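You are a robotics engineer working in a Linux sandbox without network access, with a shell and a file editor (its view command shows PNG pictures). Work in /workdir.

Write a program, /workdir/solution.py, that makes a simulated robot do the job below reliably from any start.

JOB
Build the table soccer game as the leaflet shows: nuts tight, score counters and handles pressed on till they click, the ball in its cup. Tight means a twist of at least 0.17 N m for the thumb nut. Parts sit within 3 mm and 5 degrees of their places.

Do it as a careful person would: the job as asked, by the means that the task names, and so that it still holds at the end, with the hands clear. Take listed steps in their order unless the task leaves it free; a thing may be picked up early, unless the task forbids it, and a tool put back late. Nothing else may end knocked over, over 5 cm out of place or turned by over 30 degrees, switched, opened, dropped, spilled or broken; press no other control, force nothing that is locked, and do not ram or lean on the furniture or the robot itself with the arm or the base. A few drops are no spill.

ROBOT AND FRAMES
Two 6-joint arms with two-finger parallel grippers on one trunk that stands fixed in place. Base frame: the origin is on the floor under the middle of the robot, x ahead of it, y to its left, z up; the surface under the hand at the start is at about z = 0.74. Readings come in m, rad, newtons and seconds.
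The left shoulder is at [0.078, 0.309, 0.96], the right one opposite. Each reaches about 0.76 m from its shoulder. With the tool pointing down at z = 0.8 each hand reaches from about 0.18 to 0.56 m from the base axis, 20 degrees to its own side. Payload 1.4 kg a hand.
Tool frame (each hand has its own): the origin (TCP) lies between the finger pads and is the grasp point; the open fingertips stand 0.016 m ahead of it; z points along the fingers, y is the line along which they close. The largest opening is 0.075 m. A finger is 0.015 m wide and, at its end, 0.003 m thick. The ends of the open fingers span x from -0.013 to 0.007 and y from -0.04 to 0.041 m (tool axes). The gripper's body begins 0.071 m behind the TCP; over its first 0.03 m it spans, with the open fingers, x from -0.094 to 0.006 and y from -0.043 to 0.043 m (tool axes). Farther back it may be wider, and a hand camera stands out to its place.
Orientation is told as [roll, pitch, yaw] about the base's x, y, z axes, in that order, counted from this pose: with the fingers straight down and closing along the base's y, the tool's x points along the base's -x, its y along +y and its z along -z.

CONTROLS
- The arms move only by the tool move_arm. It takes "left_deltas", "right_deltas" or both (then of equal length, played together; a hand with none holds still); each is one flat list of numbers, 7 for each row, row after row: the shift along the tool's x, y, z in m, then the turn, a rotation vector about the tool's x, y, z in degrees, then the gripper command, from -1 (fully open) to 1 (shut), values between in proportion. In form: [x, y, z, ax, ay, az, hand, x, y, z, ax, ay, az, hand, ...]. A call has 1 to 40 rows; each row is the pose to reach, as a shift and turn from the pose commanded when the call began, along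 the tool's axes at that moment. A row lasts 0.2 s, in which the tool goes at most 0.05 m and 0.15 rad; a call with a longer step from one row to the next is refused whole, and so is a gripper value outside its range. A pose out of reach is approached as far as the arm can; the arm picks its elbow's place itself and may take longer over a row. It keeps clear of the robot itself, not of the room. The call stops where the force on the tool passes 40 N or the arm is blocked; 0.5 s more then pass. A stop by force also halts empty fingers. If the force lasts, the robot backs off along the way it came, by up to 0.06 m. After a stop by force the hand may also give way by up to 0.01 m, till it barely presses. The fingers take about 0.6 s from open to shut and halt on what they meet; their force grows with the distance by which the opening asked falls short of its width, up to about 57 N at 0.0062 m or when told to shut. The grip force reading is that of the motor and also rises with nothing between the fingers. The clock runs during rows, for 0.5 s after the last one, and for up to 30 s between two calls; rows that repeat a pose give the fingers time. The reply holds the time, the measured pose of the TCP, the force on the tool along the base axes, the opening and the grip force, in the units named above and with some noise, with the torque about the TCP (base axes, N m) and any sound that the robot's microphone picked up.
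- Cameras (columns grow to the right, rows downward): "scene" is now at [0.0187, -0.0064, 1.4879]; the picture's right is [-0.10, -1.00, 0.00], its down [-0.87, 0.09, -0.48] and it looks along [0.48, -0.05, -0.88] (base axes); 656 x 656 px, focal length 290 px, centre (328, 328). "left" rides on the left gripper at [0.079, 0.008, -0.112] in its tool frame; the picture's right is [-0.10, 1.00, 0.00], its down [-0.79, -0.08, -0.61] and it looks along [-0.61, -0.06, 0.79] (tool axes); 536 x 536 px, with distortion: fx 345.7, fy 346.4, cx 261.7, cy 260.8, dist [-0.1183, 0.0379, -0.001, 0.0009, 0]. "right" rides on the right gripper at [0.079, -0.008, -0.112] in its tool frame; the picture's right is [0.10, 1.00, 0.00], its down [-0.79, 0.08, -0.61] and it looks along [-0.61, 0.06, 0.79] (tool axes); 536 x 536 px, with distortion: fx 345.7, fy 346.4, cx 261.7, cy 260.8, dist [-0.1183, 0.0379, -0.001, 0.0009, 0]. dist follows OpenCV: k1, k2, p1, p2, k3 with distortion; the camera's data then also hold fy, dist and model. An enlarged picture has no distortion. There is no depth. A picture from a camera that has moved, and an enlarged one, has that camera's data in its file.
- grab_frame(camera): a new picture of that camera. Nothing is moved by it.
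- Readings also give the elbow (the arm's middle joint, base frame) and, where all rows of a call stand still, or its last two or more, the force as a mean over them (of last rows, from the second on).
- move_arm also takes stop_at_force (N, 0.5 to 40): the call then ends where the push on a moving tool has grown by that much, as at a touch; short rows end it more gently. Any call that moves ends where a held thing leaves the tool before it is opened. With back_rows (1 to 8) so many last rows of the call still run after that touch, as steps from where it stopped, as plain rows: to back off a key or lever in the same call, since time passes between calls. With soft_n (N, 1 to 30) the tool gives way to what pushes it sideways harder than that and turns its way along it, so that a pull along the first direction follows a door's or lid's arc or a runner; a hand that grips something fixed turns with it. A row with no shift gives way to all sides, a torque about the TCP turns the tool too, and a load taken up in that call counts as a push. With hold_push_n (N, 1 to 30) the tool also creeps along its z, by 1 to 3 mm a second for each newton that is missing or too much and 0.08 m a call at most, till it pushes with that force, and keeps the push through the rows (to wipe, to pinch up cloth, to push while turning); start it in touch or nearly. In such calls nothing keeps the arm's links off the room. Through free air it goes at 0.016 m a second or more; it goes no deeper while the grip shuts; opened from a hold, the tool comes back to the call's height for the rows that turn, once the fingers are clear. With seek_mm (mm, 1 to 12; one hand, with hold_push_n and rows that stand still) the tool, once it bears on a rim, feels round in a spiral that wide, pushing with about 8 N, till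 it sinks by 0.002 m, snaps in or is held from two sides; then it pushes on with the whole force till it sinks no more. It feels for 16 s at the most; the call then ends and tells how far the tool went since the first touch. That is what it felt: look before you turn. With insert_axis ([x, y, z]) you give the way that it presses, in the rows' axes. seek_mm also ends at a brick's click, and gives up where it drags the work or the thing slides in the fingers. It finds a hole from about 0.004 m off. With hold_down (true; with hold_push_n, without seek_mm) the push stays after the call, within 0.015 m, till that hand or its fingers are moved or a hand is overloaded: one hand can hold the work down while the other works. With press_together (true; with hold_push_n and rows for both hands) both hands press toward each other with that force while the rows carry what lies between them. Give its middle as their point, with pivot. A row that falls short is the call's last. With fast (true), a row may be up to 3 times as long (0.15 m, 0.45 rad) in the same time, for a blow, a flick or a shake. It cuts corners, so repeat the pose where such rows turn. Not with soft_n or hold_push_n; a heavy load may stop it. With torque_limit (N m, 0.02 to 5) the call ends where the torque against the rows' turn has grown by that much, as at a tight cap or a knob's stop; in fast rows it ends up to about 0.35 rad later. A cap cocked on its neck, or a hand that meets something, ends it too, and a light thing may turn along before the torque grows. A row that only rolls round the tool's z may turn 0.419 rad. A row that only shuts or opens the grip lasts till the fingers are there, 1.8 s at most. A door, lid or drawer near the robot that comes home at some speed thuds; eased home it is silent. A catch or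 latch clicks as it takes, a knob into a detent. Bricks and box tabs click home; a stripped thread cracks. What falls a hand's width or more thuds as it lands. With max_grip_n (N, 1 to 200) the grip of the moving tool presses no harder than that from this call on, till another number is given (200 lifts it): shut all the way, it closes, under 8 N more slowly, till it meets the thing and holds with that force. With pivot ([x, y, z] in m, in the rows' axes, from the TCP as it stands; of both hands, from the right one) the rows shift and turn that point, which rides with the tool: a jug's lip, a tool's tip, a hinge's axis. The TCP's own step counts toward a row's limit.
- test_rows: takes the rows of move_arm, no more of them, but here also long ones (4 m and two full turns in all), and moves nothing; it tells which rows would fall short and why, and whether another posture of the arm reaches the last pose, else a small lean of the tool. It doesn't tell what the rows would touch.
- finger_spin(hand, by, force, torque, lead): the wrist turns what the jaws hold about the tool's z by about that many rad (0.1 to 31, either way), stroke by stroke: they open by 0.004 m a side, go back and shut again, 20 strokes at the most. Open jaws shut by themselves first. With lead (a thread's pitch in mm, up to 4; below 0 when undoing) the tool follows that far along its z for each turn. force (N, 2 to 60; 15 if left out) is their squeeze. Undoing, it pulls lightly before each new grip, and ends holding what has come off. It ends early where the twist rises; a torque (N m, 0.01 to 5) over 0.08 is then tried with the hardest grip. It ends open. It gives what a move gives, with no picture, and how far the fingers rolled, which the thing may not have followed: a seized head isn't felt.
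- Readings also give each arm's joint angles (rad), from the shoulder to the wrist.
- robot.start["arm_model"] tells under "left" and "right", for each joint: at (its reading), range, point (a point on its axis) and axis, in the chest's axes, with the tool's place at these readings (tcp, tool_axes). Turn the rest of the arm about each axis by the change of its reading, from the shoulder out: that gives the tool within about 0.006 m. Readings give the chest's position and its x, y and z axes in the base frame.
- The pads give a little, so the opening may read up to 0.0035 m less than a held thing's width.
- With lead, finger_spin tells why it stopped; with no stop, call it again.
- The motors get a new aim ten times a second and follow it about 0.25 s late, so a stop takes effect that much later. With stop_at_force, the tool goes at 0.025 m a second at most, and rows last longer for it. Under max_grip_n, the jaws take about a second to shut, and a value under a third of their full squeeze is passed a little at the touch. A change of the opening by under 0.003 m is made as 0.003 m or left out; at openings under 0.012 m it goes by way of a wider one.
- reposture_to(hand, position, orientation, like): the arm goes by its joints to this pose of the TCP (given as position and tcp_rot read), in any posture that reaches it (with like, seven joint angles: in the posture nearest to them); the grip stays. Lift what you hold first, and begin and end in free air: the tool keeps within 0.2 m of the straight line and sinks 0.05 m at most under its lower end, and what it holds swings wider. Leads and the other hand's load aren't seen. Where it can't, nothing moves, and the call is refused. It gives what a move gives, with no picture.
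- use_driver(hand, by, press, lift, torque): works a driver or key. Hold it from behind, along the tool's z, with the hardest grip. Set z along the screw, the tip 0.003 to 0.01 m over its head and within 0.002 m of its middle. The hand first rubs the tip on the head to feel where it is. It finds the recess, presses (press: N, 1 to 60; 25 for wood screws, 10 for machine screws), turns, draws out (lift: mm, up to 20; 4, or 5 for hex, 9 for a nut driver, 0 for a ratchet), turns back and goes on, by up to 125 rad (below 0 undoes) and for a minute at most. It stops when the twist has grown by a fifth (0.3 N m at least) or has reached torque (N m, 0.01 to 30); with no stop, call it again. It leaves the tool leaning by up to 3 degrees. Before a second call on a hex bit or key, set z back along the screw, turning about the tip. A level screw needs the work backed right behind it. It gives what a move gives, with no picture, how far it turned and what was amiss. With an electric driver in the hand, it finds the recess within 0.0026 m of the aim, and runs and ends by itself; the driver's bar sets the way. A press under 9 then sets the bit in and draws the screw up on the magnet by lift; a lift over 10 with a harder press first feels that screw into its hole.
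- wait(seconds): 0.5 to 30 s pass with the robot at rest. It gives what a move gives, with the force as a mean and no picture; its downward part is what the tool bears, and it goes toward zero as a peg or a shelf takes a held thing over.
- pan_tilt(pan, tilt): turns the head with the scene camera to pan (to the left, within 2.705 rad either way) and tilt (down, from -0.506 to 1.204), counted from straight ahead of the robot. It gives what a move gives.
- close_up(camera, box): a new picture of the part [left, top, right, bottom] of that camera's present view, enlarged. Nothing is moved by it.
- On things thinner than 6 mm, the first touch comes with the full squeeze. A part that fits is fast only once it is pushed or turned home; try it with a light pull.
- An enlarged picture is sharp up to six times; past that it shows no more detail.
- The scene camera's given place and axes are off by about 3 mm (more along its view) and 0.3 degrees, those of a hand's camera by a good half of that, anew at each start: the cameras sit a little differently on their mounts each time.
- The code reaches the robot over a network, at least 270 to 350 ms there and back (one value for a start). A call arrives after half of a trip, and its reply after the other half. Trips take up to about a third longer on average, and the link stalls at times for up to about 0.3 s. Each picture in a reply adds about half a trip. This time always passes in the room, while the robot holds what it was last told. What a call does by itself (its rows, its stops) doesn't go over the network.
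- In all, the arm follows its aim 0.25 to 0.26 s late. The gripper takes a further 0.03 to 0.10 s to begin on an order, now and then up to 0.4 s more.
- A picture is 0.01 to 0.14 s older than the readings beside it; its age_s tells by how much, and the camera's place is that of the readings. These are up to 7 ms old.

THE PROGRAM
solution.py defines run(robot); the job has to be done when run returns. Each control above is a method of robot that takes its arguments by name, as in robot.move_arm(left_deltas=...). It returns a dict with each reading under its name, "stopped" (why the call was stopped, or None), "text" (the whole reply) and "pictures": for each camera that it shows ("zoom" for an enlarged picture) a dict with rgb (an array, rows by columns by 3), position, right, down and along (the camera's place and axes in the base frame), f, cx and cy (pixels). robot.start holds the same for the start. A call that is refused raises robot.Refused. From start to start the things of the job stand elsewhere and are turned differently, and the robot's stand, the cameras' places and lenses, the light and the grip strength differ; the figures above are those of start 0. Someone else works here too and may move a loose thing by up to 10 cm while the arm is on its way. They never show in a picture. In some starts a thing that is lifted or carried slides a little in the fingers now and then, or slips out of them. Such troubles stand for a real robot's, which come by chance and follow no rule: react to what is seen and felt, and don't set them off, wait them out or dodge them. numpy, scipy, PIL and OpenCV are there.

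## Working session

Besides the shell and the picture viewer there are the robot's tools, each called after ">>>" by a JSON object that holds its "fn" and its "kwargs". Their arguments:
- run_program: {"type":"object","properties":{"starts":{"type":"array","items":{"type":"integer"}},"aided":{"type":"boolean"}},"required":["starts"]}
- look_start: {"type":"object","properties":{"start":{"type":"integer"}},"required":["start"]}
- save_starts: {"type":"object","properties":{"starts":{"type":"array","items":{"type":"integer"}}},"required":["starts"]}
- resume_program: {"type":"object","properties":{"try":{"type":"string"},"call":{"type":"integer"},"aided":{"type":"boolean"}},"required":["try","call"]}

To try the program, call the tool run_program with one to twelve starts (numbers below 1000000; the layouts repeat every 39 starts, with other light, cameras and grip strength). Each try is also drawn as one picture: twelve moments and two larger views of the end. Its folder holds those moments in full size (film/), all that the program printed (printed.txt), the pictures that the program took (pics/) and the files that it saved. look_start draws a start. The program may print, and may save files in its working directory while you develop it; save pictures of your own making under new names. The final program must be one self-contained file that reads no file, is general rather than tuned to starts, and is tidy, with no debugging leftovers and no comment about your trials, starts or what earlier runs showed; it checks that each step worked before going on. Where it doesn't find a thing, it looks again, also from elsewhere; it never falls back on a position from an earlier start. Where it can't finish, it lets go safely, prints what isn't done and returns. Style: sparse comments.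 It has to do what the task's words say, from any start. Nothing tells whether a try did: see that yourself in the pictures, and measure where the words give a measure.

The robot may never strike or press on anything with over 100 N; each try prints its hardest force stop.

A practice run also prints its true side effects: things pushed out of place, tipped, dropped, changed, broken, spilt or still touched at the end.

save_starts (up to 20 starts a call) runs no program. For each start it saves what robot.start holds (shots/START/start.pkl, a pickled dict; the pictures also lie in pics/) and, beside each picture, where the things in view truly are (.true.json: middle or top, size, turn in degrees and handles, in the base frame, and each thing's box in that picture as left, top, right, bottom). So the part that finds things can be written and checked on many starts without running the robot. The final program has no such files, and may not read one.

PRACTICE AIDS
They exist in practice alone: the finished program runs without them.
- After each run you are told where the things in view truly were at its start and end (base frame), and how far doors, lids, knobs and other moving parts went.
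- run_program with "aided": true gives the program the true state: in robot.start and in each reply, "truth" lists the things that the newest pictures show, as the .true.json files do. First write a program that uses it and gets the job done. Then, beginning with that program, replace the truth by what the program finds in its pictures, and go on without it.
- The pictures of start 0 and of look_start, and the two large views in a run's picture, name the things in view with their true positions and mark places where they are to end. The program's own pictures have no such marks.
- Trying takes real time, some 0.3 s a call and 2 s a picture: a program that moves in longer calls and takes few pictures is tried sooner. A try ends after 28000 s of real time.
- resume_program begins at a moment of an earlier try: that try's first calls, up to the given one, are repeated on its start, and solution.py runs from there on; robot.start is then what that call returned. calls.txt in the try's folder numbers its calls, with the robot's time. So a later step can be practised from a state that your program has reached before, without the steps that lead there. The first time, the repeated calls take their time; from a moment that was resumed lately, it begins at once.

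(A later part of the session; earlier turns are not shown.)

```bash
cd /workdir; cat src/d_fit.py src/f_calib.py src/g_find.py
```

```text
# ---------------------------------------------------------------- fitting models to pictures

class View:
    """A picture without distortion, its camera's pose and what hides things in it.

    Its colours are scaled so that the table, seen between the known things, has one shade all over.
    """

    def __init__(self, picture, pose, screens, known, table, shade):
        self.f = picture["f"]
        self.centre = np.array([picture["cx"], picture["cy"]]) - 0.5
        self.size = np.array(picture["rgb"].shape[1::-1])
        self.pose = pose
        self.screens = [(body, inv(pose) @ T, grow) for body, T, grow in screens]
        self.open = ~self.shadow(screens)
        image = cv2.GaussianBlur(picture["rgb"].astype(np.float32), (0, 0), 0.7)
        small, free = (cv2.resize(np.float32(a), None, fx=1 / 8, fy=1 / 8, interpolation=cv2.INTER_AREA)
                       for a in (image, self.open & ~self.shadow(known)))
        uv = np.dstack(np.meshgrid(*map(np.arange, free.shape[::-1]))) * 8 + 3.5
        likely = weight = (wood(small) * (free > 0.99) * table[cells(self.on_level(uv, TABLE))])[..., None]
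        blur = min(0.005 * self.f / max(pose[2, 3] - TABLE, 0.1), 25)
        for _ in range(3):
            ground = cv2.GaussianBlur(small * weight, (0, 0), blur) + 0.005 * shade
            ground /= cv2.GaussianBlur(weight, (0, 0), blur)[..., None] + 0.005
            weight = likely * np.exp(-np.sum((np.log((small + 6) / (ground + 6)) / 0.2) ** 2, 2, keepdims=True))
        self.shade = np.float32((np.sum(small * weight, (0, 1)) + 2000 * shade) / (weight.sum() + 2000))
        self.image = np.uint8(np.clip(image * cv2.resize(WOOD / ground, tuple(self.size)) + 0.5, 0, 255))
        self.bare = bare(image, self.image)

    def pixels(self, P):
        q = put(inv(self.pose), P)
        return q[..., :2] / np.maximum(q[..., 2:], 1e-3) * self.f + self.centre

    def rays(self, uv):
        d = (np.asarray(uv, float) - self.centre) / self.f
        return np.concatenate([d, np.ones_like(d[..., :1])], -1) @ self.pose[:3, :3].T

    def on_level(self, uv, z):
        d, eye = self.rays(uv), self.pose[:3, 3]
        return eye + d * ((z - eye[2]) / np.minimum(d[..., 2:], -1e-3))

    def shows(self, P, others=(), border=3):
        uv = self.pixels(P)
        ok = np.all((uv > border) & (uv < self.size - 1 - border), 1)
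        for body, T, grow in [*((body, self.pose @ T, grow) for body, T, grow in self.screens), *others]:
            Ti = inv(T)
            if ok.any():
                ok[ok] = ~body.hides(put(Ti, P[ok]), put(Ti, self.pose[:3, 3]), grow)
        return ok

    def sample(self, uv):
        grid = np.float32(uv).reshape(len(uv), -1, 2)
        out = cv2.remap(self.image, grid, None, cv2.INTER_LINEAR, borderMode=cv2.BORDER_REPLICATE)
        return np.float32(out).reshape(uv.shape[:-1] + (-1,))

    def likeness(self, kind, T, others):
        """How much of what can be seen of a thing's main patch has its colour."""
        P = put(T, kind.dots)
        P = P[self.shows(P, others)]
        return kind.patches[0][0](self.sample(self.pixels(P))).sum() / (len(P) + 1) if len(P) else 0.0

    def shadow(self, bodies):
        """Which pixels are covered by these bodies, each grown by its margin."""
        mask = np.zeros(self.size[::-1], np.uint8)
        for body, T, grow in bodies:
            for solid in body.solids:
                q = put(inv(self.pose) @ T, solid.reshape(-1, 3))
                if q[:, 2].max() > 0.02:
                    uv = np.clip(q[:, :2] / np.maximum(q[:, 2:], 0.02) * self.f + self.centre, -3000, 3000)
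                    hull = cv2.convexHull(np.int32(uv * 8))
                    cv2.fillConvexPoly(mask, hull, 1, shift=3)
                    if grow > 0:
                        width = 2 * grow * self.f / max(q[:, 2].mean(), 0.05)
                        cv2.polylines(mask, [hull], True, 1, int(width) + 1, shift=3)
        return mask > 0

    def from_above(self, values, level):
        """Pixel values laid out on the table's grid, as if they lay at this height."""
        lens = np.array([[self.f, 0, self.centre[0]], [0, self.f, self.centre[1]], [0, 0, 1]])
        grid = np.array([[0, CELL, CORNER[0]], [CELL, 0, CORNER[1]], [0, 0, TABLE + level], [0, 0, 1]])
        H = lens @ inv(self.pose)[:3] @ grid
        return cv2.warpPerspective(np.float32(values), H, GRID[::-1], flags=cv2.INTER_LINEAR | cv2.WARP_INVERSE_MAP)

    def sharpness(self, P):
        """How well points on the table show: about 1 from straight above at 0.3 m, 0 if behind or far."""
        d = np.float32(P - self.pose[:3, 3])
        far = norm(d, axis=-1)
        return (d @ self.pose[:3, 2] > 0.03) * (d[..., 2] / far) ** 2 * (0.3 / np.maximum(far, 0.2)) ** 2 * (far < 0.65)


def edge_samples(view, body, T, others):
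    """Visible edge samples: index, pixel, outward normal, outline flag, pixels per step of the body."""
    i, rim = body.seen(put(inv(T), view.pose[:3, 3]))
    ok = view.shows(put(T, body.p[i]), others)
    i, rim = i[ok], rim[ok]
    C = inv(view.pose) @ T
    q, d = put(C, body.p[i]), body.dir[i] @ C[:3, :3].T
    along = d[:, :2] - q[:, :2] / q[:, 2:] * d[:, 2:]
    n = unit(along)[:, ::-1] * [1, -1]
    g = np.c_[n, -np.sum(n * q[:, :2], 1) / q[:, 2]] * (view.f / q[:, 2:]) @ C[:3, :3]
    side = np.where(np.sum(g * (body.n1[i] + body.n2[i]), 1) < 0, -1, 1)[:, None]
    n, g = n * side, g * side
    span = norm(along, axis=1) * body.length[i] * view.f / q[:, 2]
    uv = q[:, :2] / q[:, 2:] * view.f + view.centre
    return i, uv, n, rim, np.c_[g, np.cross(body.p[i], g)], np.minimum(span / 6, 1)


def edge_candidates(view, uv, n, stripe, rim, reach, tint, trust):
    """The likeliest edge places along each normal, and their strengths from 0 to 1."""
    s = np.arange(-reach - 4, reach + 5)
    grid = uv[:, None, None] + s[:, None, None] * n[:, None, None] + \
        np.array([-1.5, 0, 1.5])[:, None] * (n[:, ::-1] * [1, -1])[:, None, None]
    patch = view.sample(grid)
    line = patch.mean(2)
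    across = norm(patch[:, 4:-4, 2] - patch[:, 4:-4, 0], axis=-1) / 1.5
    strength = norm(line[:, 5:-3] - line[:, 3:-5], axis=-1)
    if stripe.any():
        pale = line[stripe].min(2)
        strength[stripe] = 1.5 * (2 * pale[:, 4:-4] - pale[:, 7:-1] - pale[:, 1:-7]
                                  - np.abs(pale[:, 7:-1] - pale[:, 1:-7]) * 0.7)
    mid, before, after = strength[:, 1:-1], strength[:, :-2], strength[:, 2:]
    place = s[5:-5] + np.clip(0.5 * (before - after) / np.minimum(before + after - 2 * mid, -1e-3), -0.5, 0.5)
    net = np.maximum(mid - across[:, 1:-1] - 5, 0) * ((mid >= before) & (mid > after))
    power = net / (net + 25)
    if tint is not None:
        own = tint(line)
        inner, outer = own[:, 3:-7], own[:, 7:-3]
        power *= np.where(rim[:, None], (trust + (1 - trust) * inner) * (1 - 0.7 * outer), 0.5 * np.maximum(inner, outer))
    best = np.argsort(-power, 1)[:, :5]
    return np.take_along_axis(place, best, 1), np.take_along_axis(power, best, 1)


class Fit:
    def __init__(self, pose, score=0.0, count=0.0, spread=None):
        self.pose, self.score, self.count = pose, score, count
        self.spread = np.eye(6) if spread is None else spread

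    def doubt(self, point=(0, 0, 0)):
        """How far this point of the body may be off."""
        J = np.c_[np.eye(3), np.cross(np.eye(3), point).T]
        return np.sqrt(np.trace(J @ self.spread @ J.T))


def loose(mm, degrees):
    """A covariance of shifts and turns about a body's own axes."""
    return np.diag(np.r_[np.ones(3) * mm * MM, rad(np.ones(3) * degrees)] ** 2 + 1e-12)


def resting(T, mm, degrees, height=1.5, tilt=0.6):
    """The covariance of a body at T that may have slid and spun on the table."""
    R = np.kron(np.eye(2), T[:3, :3])
    return R.T @ loose([mm, mm, height], [tilt, tilt, degrees]) @ R


def fit(views, body, T0, spread, others=(), tint=None, trust=0.0, rounds=3):
    """The pose near T0 at which the body's edges best meet those in the pictures.

    With a tint, an outline that lacks it on its inner side counts only by the share given as trust.
    """
    root = np.linalg.cholesky(spread + 1e-14 * np.eye(6))
    rng = np.random.default_rng(1)
    z = np.zeros(6)
    for k in range(rounds):
        T, found = nudge(T0, root @ z), []
        for view in views:
            i, uv, n, rim, J, weight = edge_samples(view, body, T, others)
            if len(i) < 6:
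                continue
            J = J @ root
            reach = int(np.clip(2.5 * np.percentile(norm(J, axis=1), 80) + 3, 6, 48)) if k == 0 else 7
            weight = weight * np.where(body.kind[i] == 2, 2, 1)
            found.append((J, weight, *edge_candidates(view, uv, n, body.kind[i] == 2, rim, reach, tint, trust)))
        if not found:
            return Fit(T0, spread=spread)
        J, weight, place, power = (np.concatenate(a) for a in zip(*found))
        place = place + (J @ z)[:, None]

        def match(zs, blur):
            d = place - (zs @ J.T)[..., None]
            return power * np.exp(-0.5 * (d / blur) ** 2), d

        def merit(zs, blur):
            return match(zs, blur)[0].max(-1) @ weight - 0.5 * np.sum(zs ** 2, -1)

        def settle(z, blurs):
            for blur in blurs:
                like, d = match(z, blur)
                like = like / (like.sum(1, keepdims=True) + 0.15) * (weight * 0.5 / blur ** 2)[:, None]
                H = J.T @ (J * like.sum(1)[:, None]) + np.eye(6)
                z = z + np.linalg.solve(H, J.T @ np.sum(like * d, 1) - z)
            return z, H

        if k == 0:
            wide = np.clip(np.median(norm(J, axis=1)) / 3, 1.5, 5)
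            zs = np.r_[[z], rng.normal(size=(250, 6)) * 1.1]
            zs = np.r_[[z], zs[np.argsort(-merit(zs, wide))[:5]]]
            zs = np.array([settle(s, np.geomspace(wide, 1, 9))[0] for s in zs])
            z = zs[np.argmax(merit(zs, 1.2))]
        z, H = settle(z, (1.5, 1.0, 0.8, 0.7, 0.7))
    hit = np.minimum(match(z, 1.2)[0].max(1) / 0.4, 1)
    return Fit(nudge(T0, root @ z), hit @ weight / weight.sum(), hit @ weight, root @ np.linalg.inv(H) @ root.T)


# ---------------------------------------------------------------- calibration

PRIOR = np.r_[rad([0.8, 0.9, 1.2, 2.8, 2.8, 2.8]), 0.0015, 0.0015, 0.003, rad([0.2, 0.2, 0.2, 0.35, 0.45]), 0.003, 0.002]
ERRORS = len(PRIOR)
PLAY = rad([0.15, 0.08, 0.08, 0.12, 0.15, 0.15])


def sensitivity(arm, q, B):
    """How a pose B that is seen from this posture shifts and turns with each of the arm's errors."""
    axes, at, T = links(arm.side, q + arm.bend(q))
    R, eye = B[:3, :3], T @ arm.eye
    E = eye[:3, :3].T

    def turns(about, centres):
        return np.c_[np.cross(about, B[:3, 3] - centres) @ R, about @ R]

    def shifts(along):
        return np.c_[along @ R, np.zeros((len(along), 3))]

    return np.r_[turns(axes, at), shifts(E), turns(E, eye[:3, 3]), turns(np.array([X, Y]), at[0]), shifts([Z, axes[4]])].T


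class Calibration:
    """Each arm's joint offsets and camera mount, solved with the places of things that stand flat."""

    def __init__(self, arms):
        self.arms, self.places, self.sightings = list(arms), [], []
        self.spread = np.diag(np.tile(PRIOR, 2) ** 2)

    def landmark(self, T):
        self.places.append(np.array([T[0, 3], T[1, 3], yaw_of(T)]))
        self.spread = np.pad(self.spread, (0, 3))
        return len(self.places) - 1

    def pose(self, mark):
        return flat(*self.places[mark])

    def linear(self, arm, q, B, mark):
        A = np.zeros((6, len(self.spread)))
        k = ERRORS * self.arms.index(arm)
        A[:, k:k + ERRORS] = sensitivity(arm, q, B)
        if mark is not None:
            m = 2 * ERRORS + 3 * mark
            A[:3, m:m + 2], A[3:, m + 2] = -B[:2, :3].T, -B[2, :3]
        J = A[:, k:k + 6] * PLAY
        return A, J @ J.T + loose(0.15, 0.03)

    def doubt(self, view, B, mark=None):
        """The covariance of the pose at which a thing at B will appear in this view."""
        A, noise = self.linear(view.arm, view.q, B, mark)
        return 2 * (A @ self.spread @ A.T + noise)

    def add(self, view, found, mark):
        self.sightings.append(dict(arm=view.arm, q=view.q, seen=inv(view.pose) @ found.pose,
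                                   spread=4 * found.spread, mark=mark))
        for _ in range(4):
            x = np.concatenate([arm.errors for arm in self.arms] + self.places)
            H = np.diag(np.r_[np.tile(PRIOR, 2) ** -2.0, np.full(3 * len(self.places), 1e-2)])
            b = H @ np.r_[np.tile(USUAL, 2) - x[:2 * ERRORS], np.zeros(3 * len(self.places))]
            for s in self.sightings:
                arm = s["arm"]
                if "A" not in s or np.abs(arm.errors - s["errors"]).max() > 0.004:
                    B = arm.pose_at(s["q"]) @ arm.eye @ s["seen"]
                    A, noise = self.linear(arm, s["q"], B, s["mark"])
                    s.update(A=A, W=np.linalg.inv(noise + s["spread"]), x=x, errors=arm.errors, new="A" not in s,
                             miss=gap(self.pose(s["mark"]), B))
                A, n = s["A"], len(s["x"])
                miss = s["miss"] + A @ (x[:n] - s["x"])
                W = s["W"] / (1 if s.pop("new", False) else 1 + miss @ s["W"] @ miss / 25)
                H[:n, :n] += A.T @ W @ A
                b[:n] -= A.T @ W @ miss
            self.spread = np.linalg.inv(H)
            step = self.spread @ b
            x = x + step
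            self.arms[0].errors, self.arms[1].errors, places = np.split(x, [ERRORS, 2 * ERRORS])
            self.places = list(places.reshape(-1, 3))
            if np.abs(step).max() < 2e-4:
                break
# ---------------------------------------------------------------- finding things by colour

class Chart:
    """The table from above: what some views agree on, apart from what known things cover in them."""

    def __init__(self, views, known=()):
        self.views, self.known = views, known
        self.free = [view.open & ~view.shadow(known) for view in views]
        self.layers = {}

    def layer(self, tint=None, level=0.0):
        """How much of each cell has this colour at this height; with no colour, how much is bare."""
        if (tint, level) not in self.layers:
            total, seen = np.zeros((2, *GRID), np.float32)
            for view, free in zip(self.views, self.free):
                weight = view.sharpness(GROUND[::5, ::5] + [2 * CELL, 2 * CELL, 0])
                weight = cv2.resize(np.float32(weight), GRID[::-1])
                total += weight * view.from_above((tint(view.image) if tint else view.bare) * free, level)
                seen += weight * view.from_above(free, level)
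            self.layers[tint, level] = total / (seen + 0.02)
        return self.layers[tint, level]

    def spot(self, kind, rests=None, least=0.4, count=6):
        """Rough poses, the best first, at which a kind's colours show."""
        found = []
        for rest in range(len(kind.rests)) if rests is None else rests:
            plans = [self.layer(tint, level) for tint, level, _ in kind.stencils(rest, 0.0)]
            at = np.argwhere(sum(plans) > 0.5)
            if len(at) < 12:
                continue
            low, high = np.maximum(at.min(0) - 20, 0), at.max(0) + 20
            plans = [plan[low[0]:high[0], low[1]:high[1]] for plan in plans]
            yaws = kind.headings(rest)
            scores = np.array([sum(cv2.filter2D(plan, -1, stencil, borderType=cv2.BORDER_CONSTANT)
                                   for plan, (*_, stencil) in zip(plans, kind.stencils(rest, yaw))) for yaw in yaws])
            best = scores.max(0)
            for i, j in np.argwhere((best > least) & (best == cv2.dilate(best, np.ones((13, 13))))):
                pose = flat(*CELLS[low[0] + i, low[1] + j], yaws[scores[:, i, j].argmax()]) @ kind.rests[rest]
                found.append((best[i, j], pose))
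        return sorted(found, key=lambda f: -f[0])[:count]

    def clearest(self, kind, T, count=3):
        P = put(T, kind.body.p[::7])
        worth = []
        for view, free in zip(self.views, self.free):
            u, v = np.int32(np.clip(view.pixels(P), -1, view.size)).T + 1
            worth.append(np.mean(np.pad(free, 1)[v, u] * view.sharpness(P)))
        return [i for i in np.argsort(worth)[::-1][:count] if worth[i] > 0.15 * max(worth)]

    def examine(self, kind, T):
        """The fitted pose, and from 0 to 1 how well edges and colour bear it out."""
        chosen = self.clearest(kind, T)
        found = fit([self.views[i] for i in chosen], kind.body, T, resting(T, 4, 6 * (kind.yaws > 1)), self.known, kind.tint)
        both = either = 1e-6
        for i in chosen:
            view = self.views[i]
            near = view.shadow([(kind.body, found.pose, 5 * MM)]) & self.free[i]
            own, tinted = view.shadow([(kind.body, found.pose, 0)])[near], kind.patches[0][0](view.image[near])
            both, either = both + own @ tinted, either + np.maximum(own, tinted).sum()
        return found, both / either


def find_landmark(view, kind, others=()):
    """The case or the full rack, in a picture whose camera may be some degrees off."""
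    best = Fit(None)
    for _, T in Chart([view]).spot(kind, least=0.2, count=3):
        sight = T[:3, :3].T @ (T[:3, 3] - view.pose[:3, 3])
        spread = loose(4, 3.5)
        spread[:3, :3] += np.outer(sight, sight) * 0.04 ** 2
        found = fit([view], kind.body, T, spread, others, rounds=2)
        found = fit([view], kind.body, found.pose, spread / 2, others)
        best = max(best, found, key=lambda f: f.score * (f.count > 100))
        if best.score > 0.65:
            break
    return best
```

```bash
cd /workdir; cat src/e_arm.py
```

```text
# ---------------------------------------------------------------- moving an arm

STIFFNESS = np.array([80.0, 80.0, 80.0, 10.0, 10.0, 10.0])
FRICTION = rad([[0.28, 0.6, 0.55, 0.3, 0.3, 0.3], [-0.28, -0.9, -0.6, -0.4, -0.3, -0.3]])
SAG = rad([0, 0.05, 0.05, 0.38, 0.38, 0.38])
USUAL = np.r_[np.zeros(13), rad(-0.85), -0.002, -0.002]
RUN_UP = rad([0.7, 1.0, 1.0, 1.0, 1.0, 1.0])
OPEN = 0.075
PAD = np.array([-0.005, 0, 0.012])
HULL = np.array([(x * MM, s * y * MM, z * MM, 1) for x, y, z in ((-5, 43, 16), (4, 55, -25), (-52, 55, -25), (5, 60, -50),
                                                                 (-100, 55, -50), (-90, 35, -130), (95, 20, -105)) for s in (1, -1)])
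LIMB = Body([box(-45, 300, -50, 50, -50, 80)], step=100)


def drive(aims, **options):
    """Plays joint commands on one or both arms. False if the move was cut short."""
    for i in range(0, len(next(iter(aims.values()))), 40):
        rows = {arm.side + "_deltas": arm.rows(path[i:i + 40]) for arm, path in aims.items()}
        reply = next(iter(aims)).robot.move_arm(**rows, **options)
        short = "out of reach" in reply["text"]
        for arm, path in aims.items():
            arm.read(reply)
            arm.aim = path[i:i + 40][-1]
            if reply["stopped"] or short:
                arm.aim, arm.exact = arm.q, False
        if reply["stopped"] or short:
            return False
    return True


def camera_pose(picture):
    u, _, v = np.linalg.svd(np.array([picture["right"], picture["down"], picture["along"]]).T)
    return frame(picture["position"], u @ v)


def roomy(side, T):
    """Whether the hand and its camera keep away from the plate and the column that carry the arm."""
    P = T[..., :3, :] @ HULL.T
    plate = P[..., 0, :] + 3 * np.maximum(P[..., 2, :] - 0.88, 0)
    return (plate.min(-1) > 0.184) & (norm(P[..., :2, -2:].mean(-1) - BASE[side][:2], axis=-1) > 0.105)


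class Arm:
    """One arm. Poses are true ones; q holds joint readings, and aim the joint angles last commanded.

    errors: six joint offsets, the camera's shift and turn, the base's tilt and height, the wrist's offset.
    """

    def __init__(self, robot, side):
        self.robot, self.side = robot, side
        self.errors = USUAL
        self.friction = FRICTION.copy()
        self.opening, self.shade, self.clicks = OPEN, WOOD, 0
        self.lens = robot.start["pictures"][side]
        self.read(robot.start)
        self.aim, self.exact = self.q, False
        self.mount = inv(links(side, self.q)[2]) @ camera_pose(self.lens)

    def read(self, reply):
        R = Rotation.from_euler("xyz", reply[self.side + "_tcp_rot"]).as_matrix() @ DOWN
        self.q = joints(self.side, frame(reply[self.side + "_position"], R))
        self.width = reply[self.side + "_grip_width"]
        self.reply = reply
        self.clicks += any(sound in str(reply.get("heard")) for sound in ("snap", "click"))

    def bend(self, q):
        return self.errors[:6] + SAG * weight_torques(*links(self.side, q))

    @property
    def footing(self):
        return frame(BASE[self.side] + Z * self.errors[14], turn([*self.errors[12:14], 0])) @ frame(-BASE[self.side])

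    def pose_at(self, q):
        axes, _, T = links(self.side, q + self.bend(q))
        return self.footing @ shifted(T, axes[4] * self.errors[15])

    def reading_for(self, T):
        T = inv(self.footing) @ T
        axes = links(self.side, joints(self.side, T))[0]
        q = joints(self.side, shifted(T, -axes[4] * self.errors[15]))
        return q - self.bend(q - self.errors[:6])

    def slack(self, T):
        """How far the nearest joint stays from its limit, in rad."""
        q = joints(self.side, inv(self.footing) @ T)
        straight = q[..., 2] - BEND - max(self.errors[2], 0)
        q = q - self.errors[:6]
        room = np.minimum(q - LOW, HIGH - q)
        room[..., 2] = np.minimum(0.4 * (straight - 0.28), HIGH[2] - q[..., 2])
        return room.min(-1)

    @property
    def pose(self):
        return self.pose_at(self.q)

    @property
    def eye(self):
        return nudge(self.mount, self.errors[6:12])

    @property
    def hand(self):
        return hand_at(round(self.width / MM))

    def paced(self, path, pace=1.0):
        """Rows along a joint path that start and end gently."""
        path = [q for a, b in zip(path, path[1:]) for q in np.linspace(a, b, int(np.abs(b - a).max() / 0.2) + 1, False)] + [path[-1]]
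        poses = [links(self.side, q)[2] for q in path]
        steps = np.array([gap(a, b) for a, b in zip(poses, poses[1:])])
        cost = np.max([norm(steps[:, :3], axis=1) / 0.04, norm(steps[:, 3:], axis=1) / 0.115,
                       np.abs(np.diff(path, axis=0)).max(1) / 0.16], 0)
        s = np.r_[0, np.cumsum(cost / pace + 1e-9)]
        for n in itertools.count(2):
            speed = np.minimum(1, np.minimum(np.arange(1, n + 1) * 0.45, (np.arange(n, 0, -1) - 0.55) * 0.4))
            if speed.sum() >= s[-1]:
                at = np.cumsum(speed) * s[-1] / speed.sum()
                return list(np.array([np.interp(at, s, joint) for joint in np.transpose(path)]).T)

    def line(self, A, B, pace=1.0):
        step = np.r_[B[:3, 3] - A[:3, 3], rotvec(A[:3, :3].T @ B[:3, :3])]
        n = 2 + int(norm(step[:3]) / 0.02 + norm(step[3:]) / 0.1)
        return self.paced([self.reading_for(frame(A[:3, 3] + t * step[:3], A[:3, :3] @ turn(t * step[3:])))
                           for t in np.linspace(0, 1, n)], pace)

    def leading(self, path):
        """Commands that run ahead of a path by what friction holds each joint back."""
        last, ahead, aims = self.q, np.clip(self.aim - self.q, *self.friction[::-1] * 1.3), []
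        for q in path:
            moving = np.abs(q - last) > rad(0.04)
            ahead = np.where(moving, np.where(q > last, *self.friction), ahead)
            last = np.where(moving, q, last)
            aims.append(last + ahead)
        return aims

    def rows(self, aims):
        start = links(self.side, self.aim)[2]
        steps = np.array([gap(start, links(self.side, q)[2]) for q in aims])
        grip = np.full(len(aims), np.clip(1 - 2 * self.opening / OPEN, -1, 1))
        return np.c_[steps[:, :3], np.degrees(steps[:, 3:]), grip].ravel().tolist()

    def send(self, aims, **options):
        return drive({self: aims}, **options)

    def anchor(self):
        """Makes the commanded pose known again after a move that was cut short."""
        T = links(self.side, self.q)[2]
        try:
            reply = self.robot.reposture_to(
                hand=self.side, position=T[:3, 3].tolist(), like=self.reply[self.side + "_joint angles"],
                orientation=Rotation.from_matrix(T[:3, :3] @ DOWN).as_euler("xyz").tolist())
        except self.robot.Refused:
            return
        self.aim, self.exact = self.q, True
        self.read(reply)

    def effort(self, q, force):
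        """How far the commands must lie beyond a posture for the fingertips to exert this force."""
        axes, at, T = links(self.side, q + self.bend(q))
        return np.sum(np.cross(put(T, PAD) - at, force) * axes, 1) / STIFFNESS

    def strength(self, T, way):
        """The hardest push along a way whose commands stay within what the arm accepts."""
        q = self.reading_for(T)
        start, effort = links(self.side, q)[2], self.effort(q, way)
        lag = gap(start, links(self.side, q + effort)[2])
        for force in min(0.096 / norm(lag[:3]), 0.38 / norm(lag[3:]), 40) * np.array([1, 0.85, 0.7, 0.5]):
            aim = q + effort * force
            if min((aim - LOW).min(), (HIGH - aim).min(), aim[2] - BEND - 0.1) > 0.02 and roomy(self.side, links(self.side, aim)[2]):
                return force
        return 0.0

    def follow(self, path, rest=1, free=True, **options):
        before = ([self.q] * 3 + path)[-4]
        aims = self.leading(path)
        done = self.send(aims + aims[-1:] * rest, **options)
        if done and free and rest:
            slid = path[-1] - before
            for way, sign in enumerate((1, -1)):
                seen = (sign * slid > rad(0.15)) & (sign * slid < rad(2.5))
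                lag = FRICTION[way] + np.clip(self.aim - self.q - FRICTION[way], -rad(0.6), rad(0.6))
                self.friction[way] += 0.3 * seen * (lag - self.friction[way])
        return done

    def ramp(self, aim, rows=3, **options):
        """Shifts the commands evenly, in at least so many rows."""
        rows = max(rows, int(np.abs(aim - self.aim).max() / 0.04) + 1)
        return self.send(list(np.linspace(self.aim, aim, rows + 1)[1:]), **options)

    def relax(self):
        self.ramp(self.q, 2)

    def glide(self, T, pace=1.0, **options):
        return self.follow(self.line(self.pose, T, pace), **options)

    def peck(self, T, way, depth=0.0, back=0.009):
        """Draws back and comes up to a pose along a line, and on by a depth. Every joint comes from the
        same side each time, so that friction repeats itself."""
        steps = np.r_[np.linspace(-back, -0.002, 6), np.arange(-0.0005, depth, 0.0015), depth]
        path = np.array([self.reading_for(shifted(T, way * s)) for s in steps])
        run = path[5] - path[0]
        extra = np.where(run < -rad(0.1), -1, 1) * np.maximum(RUN_UP - np.abs(run), 0)
        path -= np.outer(np.clip(1 - np.arange(len(path)) / 5, 0, 1) ** 1.3, extra)
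        clear = self.pose
        clear = shifted(clear, way * min((T[:3, 3] - clear[:3, 3]) @ way - back, 0))
        lead_in = self.paced([self.q, self.reading_for(clear), path[0]], 0.3)
        return self.follow(lead_in + list(path), 2, free=False)

    def grip(self, opening, **options):
        self.opening = opening
        return self.send([self.aim], **options)

    def shut(self, **options):
        """Closes the fingers, and waits till they stand still."""
        self.opening = 0
        self.send([(self.aim + self.q) / 2], **options)
        for _ in range(4):
            before = self.width
            self.send([self.aim])
            if before - self.width < MM:
                return

    def holding(self):
        self.shut()
        return self.width > 0.002

    def bear(self, path, force):
        """Commands that follow a path while the fingertips exert a force."""
        return [aim + self.effort(q, force) for aim, q in zip(self.leading(path), path)]

    def lifted(self, T, rise):
        """This pose raised, and drawn in or pushed out as far as the arm's reach and its column demand."""
        T = shifted(T, Z * rise)
        for _ in range(25):
            q, outward = self.reading_for(T), unit((put(T, -HAND) - BASE[self.side]) * [1, 1, 0])
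            if not roomy(self.side, T):
                T = shifted(T, (outward + X) * 0.002)
            elif q[2] - BEND < 0.3 or q[3] > HIGH[3] - 0.02:
                T = shifted(T, outward * -0.004)
            else:
                break
        return T

    def bulk(self):
        """The bodies that make up this arm where it stands."""
        axes, at, T = links(self.side, self.q + self.bend(self.q))
        limbs = [frame(a, np.transpose([unit(b - a), axes[1], np.cross(unit(b - a), axes[1])]))
                 for a, b in (at[1:3], at[2:4])]
        return [(self.hand, T, 8 * MM)] + [(LIMB, L, 8 * MM) for L in limbs]

    def snap(self, points=None, margin=12):
        """An enlarged picture that takes in these points, or the whole view."""
        lens, size = self.lens, len(self.lens["rgb"])
        middle, half = np.full(2, size / 2), size / 2
        if points is not None:
            q = put(inv(self.pose @ self.eye), points)
            xy = np.clip(q[:, :2] / np.maximum(q[:, 2:], 0.01), -1, 1)
            r2 = np.sum(xy ** 2, 1, keepdims=True)
            uv = xy * (1 + lens["dist"][0] * r2 + lens["dist"][1] * r2 ** 2) * lens["f"] + [lens["cx"], lens["cy"]]
            low, high = np.clip(uv.min(0) - margin, 0, size), np.clip(uv.max(0) + margin, 0, size)
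            half = max((high - low).max() / 2, size / 10)
            middle = np.clip((low + high) / 2, half, size - half)
        box = np.clip(np.r_[middle - half, middle + half], 0, size).round().tolist()
        picture = self.robot.close_up(camera=self.side, box=box)["pictures"]["zoom"]
        self.q = joints(self.side, camera_pose(picture) @ inv(self.mount))
        return picture

    def viewpoints(self, target, distance, slants=(0, 15, 30, 45, 55), yaws=range(-180, 180, 15)):
        """Tool poses from which the camera sees a point clear of the fingers, the handiest first."""
        ray = np.array([-np.sin(rad(18)), 0, np.cos(rad(18))])
        R = np.array([turn(Z * rad(yaw)) @ turn(Y * rad(18 - slant)) @ DOWN for slant in slants for yaw in yaws])
        T = np.tile(np.eye(4), (len(R), 1, 1))
        T[:, :3, :3], T[:, :3, 3] = R, target - R @ (ray * distance + self.mount[:3, 3])
        cost = norm((joints(self.side, T) - self.q) * [1.5, 1, 1, 1, 1, 1], axis=1)
        cost += np.repeat(slants, len(yaws)) / 25
        T = T[np.argsort(cost)]
        return T[(self.slack(T) > 0.08) & roomy(self.side, T)]
```

```bash
cd /workdir; cat src/h_scene.py src/i_plan.py
```

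```text
# ---------------------------------------------------------------- the scene

CRUISE = TABLE + 0.11
PARK = {"left": frame((0.28, 0.42, 0.97), DOWN), "right": frame((0.28, -0.42, 0.97), DOWN)}
REACH = np.minimum(*(norm(CELLS - base[:2], axis=2) for base in BASE.values()))


class Trouble(Exception):
    pass


def cells(P):
    return tuple(np.moveaxis(np.clip(np.rint((P[..., :2] - CORNER) / CELL).astype(int), 0, np.array(GRID) - 1), -1, 0))


def footprint(bodies):
    mask = np.zeros(GRID, np.uint8)
    for body, T, *_ in bodies:
        cv2.fillConvexPoly(mask, cv2.convexHull(np.int32((put(T, body.corners)[:, 1::-1] - CORNER[::-1]) / CELL + 0.5)), 1)
    return mask > 0


def distance_from(mask):
    return cv2.distanceTransform(np.uint8(~mask), cv2.DIST_L2, 5) * CELL


class Thing:
    """A body whose pose is kept relative to what carries it: a hand, another thing or nothing."""

    def __init__(self, kind, pose, base=None):
        self.kind, self.body = kind, kind.body
        self.move(pose, base)
        self.faced, self.fast = kind not in (GOAL, HANDLE), False

    def move(self, pose, base=None):
        self.base, self.local = base, pose if base is None else inv(base.pose) @ pose

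    @property
    def pose(self):
        return self.local if self.base is None else self.base.pose @ self.local

    def box(self, margin=0.0):
        return put(self.pose, list(itertools.product(*zip(self.body.low - margin, self.body.high + margin))))


class Room:
    """What a hand or a part could run into."""

    def __init__(self, things, heights):
        self.things, self.heights = [(t.body, inv(t.pose), t.box(0.02)) for t in things], heights
        self.points = np.concatenate([put(t.pose, t.body.p) for t in things])

    def around(self, body, T):
        """The clearance of a body, up to 0.02 m, from all but the table."""
        P = put(T, np.r_[body.p, body.corners])
        tall = self.heights[cells(P)]
        least = np.min(P[:, 2] - TABLE - tall, initial=0.02, where=tall > 0)
        for other, back, bounds in self.things:
            near = P[np.all((P > bounds.min(0)) & (P < bounds.max(0)), 1)]
            if len(near):
                least = min(least, other.distance(put(back, near)).min())
        near = put(inv(T), self.points[self.points[:, 2] > P[:, 2].min() - 0.01])
        near = near[np.all((near > body.low - 0.02) & (near < body.high + 0.02), 1)]
        return min(least, body.distance(near).min()) if len(near) else least


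class Scene:
    """What is known of the table, and the ways to move over it and learn more."""

    def __init__(self, robot):
        self.arms = self.left, self.right = Arm(robot, "left"), Arm(robot, "right")
        self.calibration = Calibration(self.arms)
        self.things, self.album = [], []
        self.table = CELLS[..., 0] > 0.15
        self.heights = np.float32((CELLS[..., 0] > 0.7) | (CELLS[..., 1] > 0.52)) * 0.22

    def other(self, arm):
        return self.right if arm is self.left else self.left

    def bodies(self, *but):
        return [(thing.body, thing.pose, 2 * MM) for thing in self.things if thing not in but]

    def room(self, *but):
        return Room([thing for thing in self.things if thing not in but], self.heights)

    def look(self, arm, points=None):
        picture = arm.snap(points)
        screens = [(hand_at(round(arm.width / MM), False), arm.pose, 2 * MM), *self.other(arm).bulk()]
        view = View(picture, arm.pose @ arm.eye, screens, self.bodies(), self.table, arm.shade)
        view.arm, view.q, arm.shade = arm, arm.q, view.shade
        return view

    def headroom(self, T, points):
        """How far these points of the tool stay above the cruising height and above all that is tall."""
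        P = put(T, points)
        return (P[:, 2] - np.maximum(CRUISE, TABLE + self.heights[cells(P)] + 0.02)).min()

    def load(self, arm):
        """What a hand should be holding, if anything."""
        return next((thing for thing in self.things if thing.base is arm), None)

    def travel(self, arm, T, rest=2, alone=True):
        """Up, across and down to a pose; if alone, with the other arm out of the way."""
        def raised(T):
            return arm.lifted(T, max(extra - self.headroom(T, points), 0))

        if alone:
            self.park(self.other(arm))
        load, points = self.load(arm), np.r_[arm.hand.corners, arm.hand.p[::3]]
        if load:
            points = np.r_[points, put(load.local, load.body.p[::5])]
        for extra in (0, 0.04):
            if not arm.exact:
                arm.glide(raised(arm.pose))
                arm.anchor()
            A, A2, B2 = arm.pose, raised(arm.pose), raised(T)
            path = arm.paced([arm.reading_for(raised(arm.pose_at(q))) for q in np.linspace(*map(arm.reading_for, (A2, B2)), 12)])
            if norm(gap(A, A2)) > 0.003:
                path = arm.line(A, A2) + path
            if norm(gap(T, B2)) > 0.003:
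                path += arm.line(B2, T)
            if arm.follow(path, rest=rest):
                return
            if load and not arm.holding():
                raise Trouble(f"the {load.kind.name} was dropped")
        raise Trouble("a move was cut short")

    def park(self, arm):
        if norm(gap(arm.pose, PARK[arm.side])[:3]) > 0.05:
            self.travel(arm, PARK[arm.side], 0, False)

    # ------------------------------------------------------------ the first survey

    def discover(self, arm, kind, places):
        """Looks for a landmark from here, and then over each of these places."""
        for place in [None, *places]:
            if place is not None:
                self.travel(arm, arm.viewpoints(np.array([*place, TABLE]), 0.36, (15, 30))[0])
            view = self.look(arm)
            self.album.append(view)
            found = find_landmark(view, kind)
            if found.score > 0.6 and found.count > 250:
                thing = Thing(kind, found.pose)
                thing.mark = self.calibration.landmark(found.pose)
                self.things.append(thing)
                self.sighted(view, found, thing)
                return thing
        raise Trouble(f"the {kind.name} was not found")

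    def sighted(self, view, found, landmark):
        self.calibration.add(view, found, landmark.mark)
        for thing in self.things:
            thing.move(self.calibration.pose(thing.mark))
        for view in self.album:
            view.pose = view.arm.pose_at(view.q) @ view.arm.eye

    def calibrate(self, arm, count):
        """Looks at the landmarks from the postures that tell most about the arm's errors."""
        calibration, done = self.calibration, []
        for _ in range(count):
            offers = []
            for thing, (distance, x) in itertools.product(self.things, ((0.25, -0.08), (0.3, 0.04), (0.38, 0), (0.45, 0))):
                for T in arm.viewpoints(thing.pose[:3, 3] + [x, 0, 0.03], distance, (0, 20, 40, 55), range(-180, 180, 30)):
                    q = arm.reading_for(T)
                    if self.headroom(T, arm.hand.corners) > 0.03 and all(np.abs(q - p).max() > 0.35 for p in done):
                        A, noise = calibration.linear(arm, q, thing.pose, thing.mark)
                        news = np.linalg.solve(noise + loose(0.3, 0.1), A @ calibration.spread @ A.T)
                        offers.append((np.linalg.slogdet(np.eye(6) + news)[1] - 0.6 * np.abs(q - arm.q).max(), T, thing))
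            if not offers:
                return
            _, T, thing = max(offers, key=lambda offer: offer[0])
            self.travel(arm, T)
            done.append(arm.q)
            view = self.look(arm)
            self.album.append(view)
            found = fit([view], thing.body, thing.pose, calibration.doubt(view, thing.pose, thing.mark))
            if found.score < 0.62:
                found = max(found, find_landmark(view, thing.kind), key=lambda f: f.score)
            if found.score > 0.6 and found.count > 150:
                self.sighted(view, found, thing)

    def sweep(self, arm, wanted, most, before=(), distance=0.31):
        """Yields views that between them cover the wanted cells, as far as this arm can see them."""
        def covered(eye):
            q = put(inv(eye), P)
            far, (x, y) = norm(q, axis=1), q[:, :2].T / np.abs(q[:, 2])
            return (q[:, 2] > 0) & (np.abs(x) < 0.7) & (y > -0.72) & (y < -0.08) & (far < 0.47) & (eye[2, 3] - TABLE > 0.62 * far)

        P = GROUND[::8, ::8][wanted[::8, ::8]]
        enough = min(12, 0.15 * len(P))
        for view in before:
            P = P[~covered(view.pose)]
        targets = np.unique(np.round(P / 0.1), axis=0) * [0.1, 0.1, 0] + Z * TABLE
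        T = np.array([T for p in targets for T in arm.viewpoints(p, distance, (5, 25, 40), range(-180, 180, 45))
                      if self.headroom(T, arm.hand.corners) > 0.01])
        covers = np.array([covered(t @ arm.eye) for t in T])
        for _ in range(most if len(T) else 0):
            best = np.argmax(covers.sum(1) / (1.5 + np.abs(joints(arm.side, T) - arm.q).max(1)))
            if covers[best].sum() <= enough:
                return
            arm.opening = OPEN
            self.travel(arm, T[best])
            covers = covers[:, ~covers[best]]
            yield self.look(arm)

    def survey(self):
        wanted = self.table & (REACH < 0.76) & (np.abs(CELLS[..., 1]) < 0.62)
        self.park(self.left)
        self.case = self.discover(self.right, CASE, [(0.45, -0.15), (0.45, -0.35), (0.45, 0)])
        self.calibrate(self.right, 7)
        self.album += self.sweep(self.right, wanted & (CELLS[..., 1] < 0), 8, self.album)
        self.park(self.right)
        rack = self.discover(self.left, FULL_RACK, [(0.42, 0.42), (0.58, 0.42), (0.45, 0.2)])
        self.calibrate(self.left, 9)
        self.album += self.sweep(self.left, wanted, 8, self.album)
        self.rack = Thing(RACK, rack.pose)
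        self.things = [self.case, self.rack]
        self.things += [Thing(kind, rack.pose @ frame(np.array([x, 0, 45]) * MM), self.rack) for kind, x in zip(RODS, RACKED)]
        chart = Chart(self.album, self.bodies())
        self.map_table(chart)
        self.collect(chart, LOOSE, [0])
        self.map_heights(chart)

    def map_table(self, chart):
        clear = cv2.morphologyEx(np.uint8(chart.layer() > 0.7), cv2.MORPH_OPEN, np.ones((7, 7)))
        taken = footprint(self.bodies())
        labels = cv2.connectedComponents(clear | (distance_from(taken) < 0.015), connectivity=4)[1]
        top = np.isin(labels, labels[taken]) & (clear > 0)
        self.table = cv2.fillConvexPoly(np.zeros(GRID, np.uint8), cv2.convexHull(np.argwhere(top)[:, ::-1].copy()), 1) > 0

    def map_heights(self, chart):
        """Carves the space over unexplained cells wherever a view looked through it at the bare table."""
        x, y = np.moveaxis(CELLS, -1, 0)
        margins = (x > 0.64) & (y > -0.45) | (x > 0.28) & (y > self.rack.pose[1, 3])
        solid = margins & (chart.layer() < 0.4) & (distance_from(footprint(self.bodies())) > 0.03)
        through = [cv2.erode(np.uint8(view.bare & free), np.ones((5, 5))) for view, free in zip(chart.views, chart.free)]
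        heights = np.zeros(GRID, np.float32)
        for level in np.arange(0.02, 0.25, 0.02):
            for view, mask in zip(chart.views, through):
                if view.pose[2, 3] > TABLE + level + 0.03:
                    ahead = (GROUND + Z * level - view.pose[:3, 3]) @ view.pose[:3, 2] > 0.03
                    solid &= ~(ahead & (view.from_above(mask, level) > 0.9))
            heights[cv2.morphologyEx(np.uint8(solid), cv2.MORPH_OPEN, np.ones((5, 5))) > 0] = level + 0.02
        self.heights = cv2.dilate(heights, np.ones((7, 7)))

    def collect(self, chart, wanted, rests=None):
        """Adds, of each kind, up to so many things that the chart shows and that are not yet known."""
        offers, added = [], []
        allowed = distance_from(self.table) < 0.01
        for kind, count in wanted.items():
            for likeness, T in chart.spot(kind, rests, count=count + 16):
                if allowed[cells(T[:3, 3])]:
                    found, overlap = chart.examine(kind, T)
                    if found.score > 0.3 and overlap > 0.5:
                        offers.append((likeness * found.score * overlap, Thing(kind, kind.settled(found.pose))))
        for worth, thing in sorted(offers, key=lambda offer: -offer[0]):
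            own = footprint([(thing.body, thing.pose)])
            shared = (own & footprint([(t.body, t.pose) for t in added])).sum() / own.sum()
            if worth > 0.12 and shared < 0.25 and sum(t.kind is thing.kind for t in added) < wanted[thing.kind]:
                added.append(thing)
                log("found", thing.kind.name, thing.pose[:2, 3] * 1000, round(np.degrees(yaw_of(thing.pose))), round(worth, 2))
        self.things += added
        return added


# ---------------------------------------------------------------- choosing grips and stopovers

class Hop:
    """One carry: the hand, its pose on the thing, the openings at either end, and where the thing goes.

    stop counts among the stopovers and is negative at the end of the way; cost is that of the whole way.
    """

    def __init__(self, arm, grasp, width, openings, pose, stop, cost):
        self.arm, self.grasp, self.width, self.openings = arm, grasp, width, openings
        self.pose, self.stop, self.cost = pose, stop, cost


def tilt_of(T):
    return np.degrees(np.arccos(np.clip(-T[..., 2, 2], -1, 1)))


def efforts(arms, kind, poses):
    """For each pose of a thing, and each arm and grip in turn: how awkward that is, or inf."""
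    costs = np.full((len(poses), len(arms), len(kind.grasps)), np.inf, np.float32)
    lowest = np.array([put(G, hand_at(round(width / MM) + 6).corners) for G, width in zip(kind.grasps, kind.widths)])
    attitudes, group = np.unique(np.round(poses[:, 2], 4) + 0.0, axis=0, return_inverse=True)
    for k, up in enumerate(attitudes):
        level = np.abs(kind.grasps[:, :3, 1] @ up[:3]) < 0.1
        usable = np.flatnonzero(level & ((lowest @ up[:3]).min(1) + up[3] > TABLE + 1.2 * MM))
        rows = np.flatnonzero(group.ravel() == k)
        for part in np.array_split(rows, 1 + len(rows) * len(usable) // 30000):
            W = poses[part, None] @ kind.grasps[usable]
            for a, arm in enumerate(arms):
                slack = arm.slack(W)
                cost = kind.costs[usable] + (tilt_of(W) / 35) ** 2 + 1.2 * np.exp(-np.maximum(slack, 0) / 0.07)
                costs[part[:, None], a, usable] = np.where((slack > 0.035) & roomy(arm.side, W), cost, np.inf)
    return costs.reshape(len(poses), -1)


def widest(room, W, width):
    """The opening with which the hand fits round a thing here, and what the lack of space costs."""
    for margin, cost in ((16, 0), (10, 0.4), (6, 1)):
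        opening = min(round(width / MM) + margin, 75)
        clear = room.around(hand_at(opening), W)
        if clear > 1.5 * MM:
            return opening * MM, cost + 0.5 * (clear < 4 * MM)
    return None, np.inf


def route(arms, room, thing, ends, stops=None, lean=50):
    """The first carry on the easiest way to one of the ends, or None.

    ends: poses and their costs. stops: poses to set it down in on the way, those it then lies in, and their costs.
    """
    kind, count = thing.kind, len(ends[0])
    stops = stops or (np.zeros((0, 4, 4)), np.zeros((0, 4, 4)), np.zeros(0))
    start = thing.pose if thing.base else kind.settled(thing.pose)
    places = np.r_[[start], stops[1]], np.r_[ends[0], stops[0]]
    take, give = costs = [efforts(arms, kind, poses) for poses in places]
    finals, openings = places[1][:count, None] @ kind.grasps, {}
    give[:count][np.tile(tilt_of(finals) > lean, len(arms))] = np.inf
    for _ in range(1000):
        value = np.r_[ends[1], np.full(len(stops[2]), np.inf)].astype(np.float32)
        for _ in range(5 if len(stops[2]) else 1):
            onward = give + value[:, None]
            total = take + onward.min(0) + 2
            value[count:] = total[1:].min(1) + stops[2]
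        if np.isinf(total[0].min()):
            return None
        chain, at = [], 0
        while not chain or at > 0:
            grip = total[at].argmin()
            to = onward[:, grip].argmin()
            chain += [(0, at, grip), (1, to, grip)]
            at = to - count + 1
        worse = 0
        for key in chain:
            if key not in openings:
                side, node, grip = key
                g = grip % len(kind.grasps)
                W = places[side][node] @ kind.grasps[g]
                opening, extra = widest(room, W, kind.widths[g])
                alike = np.argwhere(np.abs(finals - W).max((2, 3)) < 1e-6) if side and node < count else [(node, g)]
                for (n, g), a in itertools.product(alike, range(len(arms))):
                    openings[side, n, a * len(kind.grasps) + g] = opening
                    costs[side][n, a * len(kind.grasps) + g] += extra
                worse += extra
        if not worse:
            _, to, grip = chain[1]
            a, g = divmod(grip, len(kind.grasps))
            log("route", kind.name, len(chain) // 2, "hops", round(float(total[0].min()), 1), arms[a].side, len(openings), "checks", places[1][to][:2, 3] * 1000,
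                "tilts", tilt_of(start @ kind.grasps[g]).round(), tilt_of(places[1][to] @ kind.grasps[g]).round())
            return Hop(arms[a], kind.grasps[g], kind.widths[g], [openings[key] for key in chain[:2]], places[1][to], to - count, total[0].min())


def free_spots(kind, taken):
    """Ways to set a thing down clear of the taken cells: as placed, as it then lies, and how cramped."""
    space, rng = distance_from(taken), np.random.default_rng(0)
    P = GROUND[48:190:6, 70:440:6].reshape(-1, 3)
    P = P[space[cells(P)] > 0.015]
    outline = kind.body.p[::max(len(kind.body.p) // 60, 1)]
    placed = np.array([flat(0, 0, rad(yaw), 0) @ poise for yaw in range(0, 360, 15) for poise in kind.poises])
    lying = np.array([shifted(kind.settled(T), -Z * TABLE) for T in placed])
    way, at = rng.integers(len(placed), size=20000), rng.integers(len(P), size=20000)
    clear = space[cells(np.array([put(T, outline) for T in lying])[way] + P[at, None])].min(1)
    best = np.argsort(-np.minimum(clear, 0.04) - 0.025 * rng.random(len(clear)))[:160000 // len(kind.grasps)]
    best = best[clear[best] > 0.012]
    placed, lying = placed[way[best]], lying[way[best]]
    placed[:, :3, 3] += P[at[best]]
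    lying[:, :3, 3] += P[at[best]]
    return placed, lying, np.maximum(0.04 - clear[best], 0) * 40 + 3 * norm(placed[:, 2, :3] - lying[:, 2, :3], axis=1)


def touching(point, way, attitudes):
    """The poses, with these attitudes, in which the tip of the shut fingers meets a face that looks against the way."""
    corners = box(-12, 2, -3, 3, 16, 16)[0] * MM @ np.transpose(attitudes, (0, 2, 1))
    depths = corners @ way
    deepest = depths.max(1, keepdims=True)
    weights = np.exp((depths - deepest) / 0.002)
    contact = np.sum(corners * weights[..., None], 1) / weights.sum(1, keepdims=True)
    poses = np.tile(np.eye(4), (len(attitudes), 1, 1))
    poses[:, :3, :3], poses[:, :3, 3] = attitudes, point - contact - way * (deepest - contact @ way[:, None])
    return poses


def leaning(toward, swings, tilts):
    """Attitudes of the tool that point down and toward a level direction, at every roll."""
    return [turn(Z * swing) @ turn(np.cross(toward, Z) * tilt) @ turn(Z * roll) @ DOWN
            for tilt in rad(tilts) for swing in rad(swings) for roll in rad(range(0, 360, 15))]


def underside(poses, body):
    return (poses[..., 2, :3] @ body.corners.T).min(-1) + poses[..., 2, 3] - TABLE


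def poke(arm, room, point, way):
    """The pose in which shut fingers can push hardest on a face that looks against the way, and how hard."""
    hand = hand_at(0)
    if abs(way[2]) > 0.5:
        attitudes = leaning(X, range(0, 360, 60), (1, 8, 15))
    else:
        attitudes = leaning(way, (-25, -12, 0, 12, 25), (42, 50, 58, 66, 75))
    poses = touching(point, way, attitudes)
    poses = poses[(arm.slack(poses) > 0.08) & roomy(arm.side, poses) & (underside(poses, hand) > 0.02)]
    for force, T in sorted(((arm.strength(T, way), T) for T in poses), key=lambda offer: -offer[0] - 5 * (offer[1][:3, 2] @ way)):
        back = shifted(T, -0.02 * way)
        if arm.slack(back) > 0.05 and min(room.around(hand, shifted(T, -0.004 * way)), room.around(hand, back)) > 0.0025:
            return T, force
    return None, 0.0


def stroke(arms, room, centre):
    """The arm that can turn a nut farthest clockwise in one grip, and its poses about the nut's middle."""
    best = 1, None, None
    for arm, tilt in itertools.product(arms, (0, -7, 7, -14, 14, 21)):
        grasp = grasps((0, 0, 0), Y, 24.6, 2.5, tilts=[tilt])[0][0]
        poses = np.array([frame(R=turn(-Z * a)) @ grasp for a in rad(range(0, 360, 6))])
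        W = frame(centre) @ poses
        fine = (arm.slack(W) > 0.06) & roomy(arm.side, W)
        if rad(6 * fine.sum() - 2 * abs(tilt)) > best[0]:
            fine[fine] = [room.around(hand_at(42), T) > 0.002 for T in W[fine]]
            order = np.roll(np.arange(len(fine)), -fine.argmin())
            for run in np.split(order, np.flatnonzero(~fine[order])):
                best = max(best, (rad(6 * len(run) - 2 * abs(tilt)), arm, poses[run[1:]]), key=lambda offer: offer[0])
    return best[1:]


def tow(arms, room, thing, fixed, taken):
    """A way to drag a thing under shut fingers to where it is easier to grip: the arm, its pose and the shift.

    The thing keeps off the fixed cells, and if it can off the taken ones.
    """
    kind, T, hand = thing.kind, thing.kind.settled(thing.pose), hand_at(0)
    shifts = np.array([turn(Z * a)[:, 0] * far for a in rad(range(0, 360, 12)) for far in np.arange(0.03, 0.22, 0.02)])
    ends = np.array([shifted(T, d) for d in shifts])
    swept = cells(put(T, kind.body.p[::max(len(kind.body.p) // 80, 1)]) + np.linspace(0.15, 1, 12)[:, None, None, None] * shifts[:, None])
    clear = distance_from(taken)[swept].min(2)
    beyond = np.maximum(REACH[cells(ends[:, :3, 3])] - 0.52, 0)
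    costs = np.minimum(efforts(arms, kind, ends).min(1), 5) + 15 * beyond + 6 * norm(shifts, axis=1)
    costs += 50 * np.maximum(0.03 - clear[-1], 0) + 6 * np.mean(clear < 0.004, 0) + 100 * fixed[swept].any((0, 2))
    long = kind.body.high * np.eye(3)[kind.body.high.argmax()]
    middle = put(T, (kind.body.low + kind.body.high) / 2)
    middle[2] = put(T, kind.body.corners)[:, 2].max()
    offers = []
    for arm, share in itertools.product(arms, (0, -0.4, 0.4, -0.8, 0.8) if long.max() > 0.025 else (0,)):
        point = middle + T[:3, :3] @ long * share * [1, 1, 0]
        poses = touching(point, -Z, leaning(unit((point - BASE[arm.side]) * [1, 1, 0]), (-30, -15, 0, 15, 30), range(15, 68, 6)))
        for W in poses[(arm.slack(poses) > 0.03) & (underside(poses, hand) > middle[2] - TABLE - 0.003)]:
            offers.append((1.5 * abs(share) + tilt_of(W) / 40 + 0.03 / arm.slack(W), arm, W))
    offers = (offer for offer in sorted(offers, key=lambda offer: offer[0]) if room.around(hand, offer[2]) > 0.004)
    best = 50, None
    for extra, arm, W in itertools.islice(offers, 60):
        for i in np.argsort(costs)[:40]:
            end = shifted(W, shifts[i])
            if costs[i] + extra < best[0] and arm.slack(end) > 0.05 and roomy(arm.side, end) and all(
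                    room.around(hand, shifted(W, shifts[i] * t)) > 0.003 for t in (1, 0.75, 0.5, 0.25)):
                best = costs[i] + extra, (arm, W, shifts[i])
    return best[1]
```

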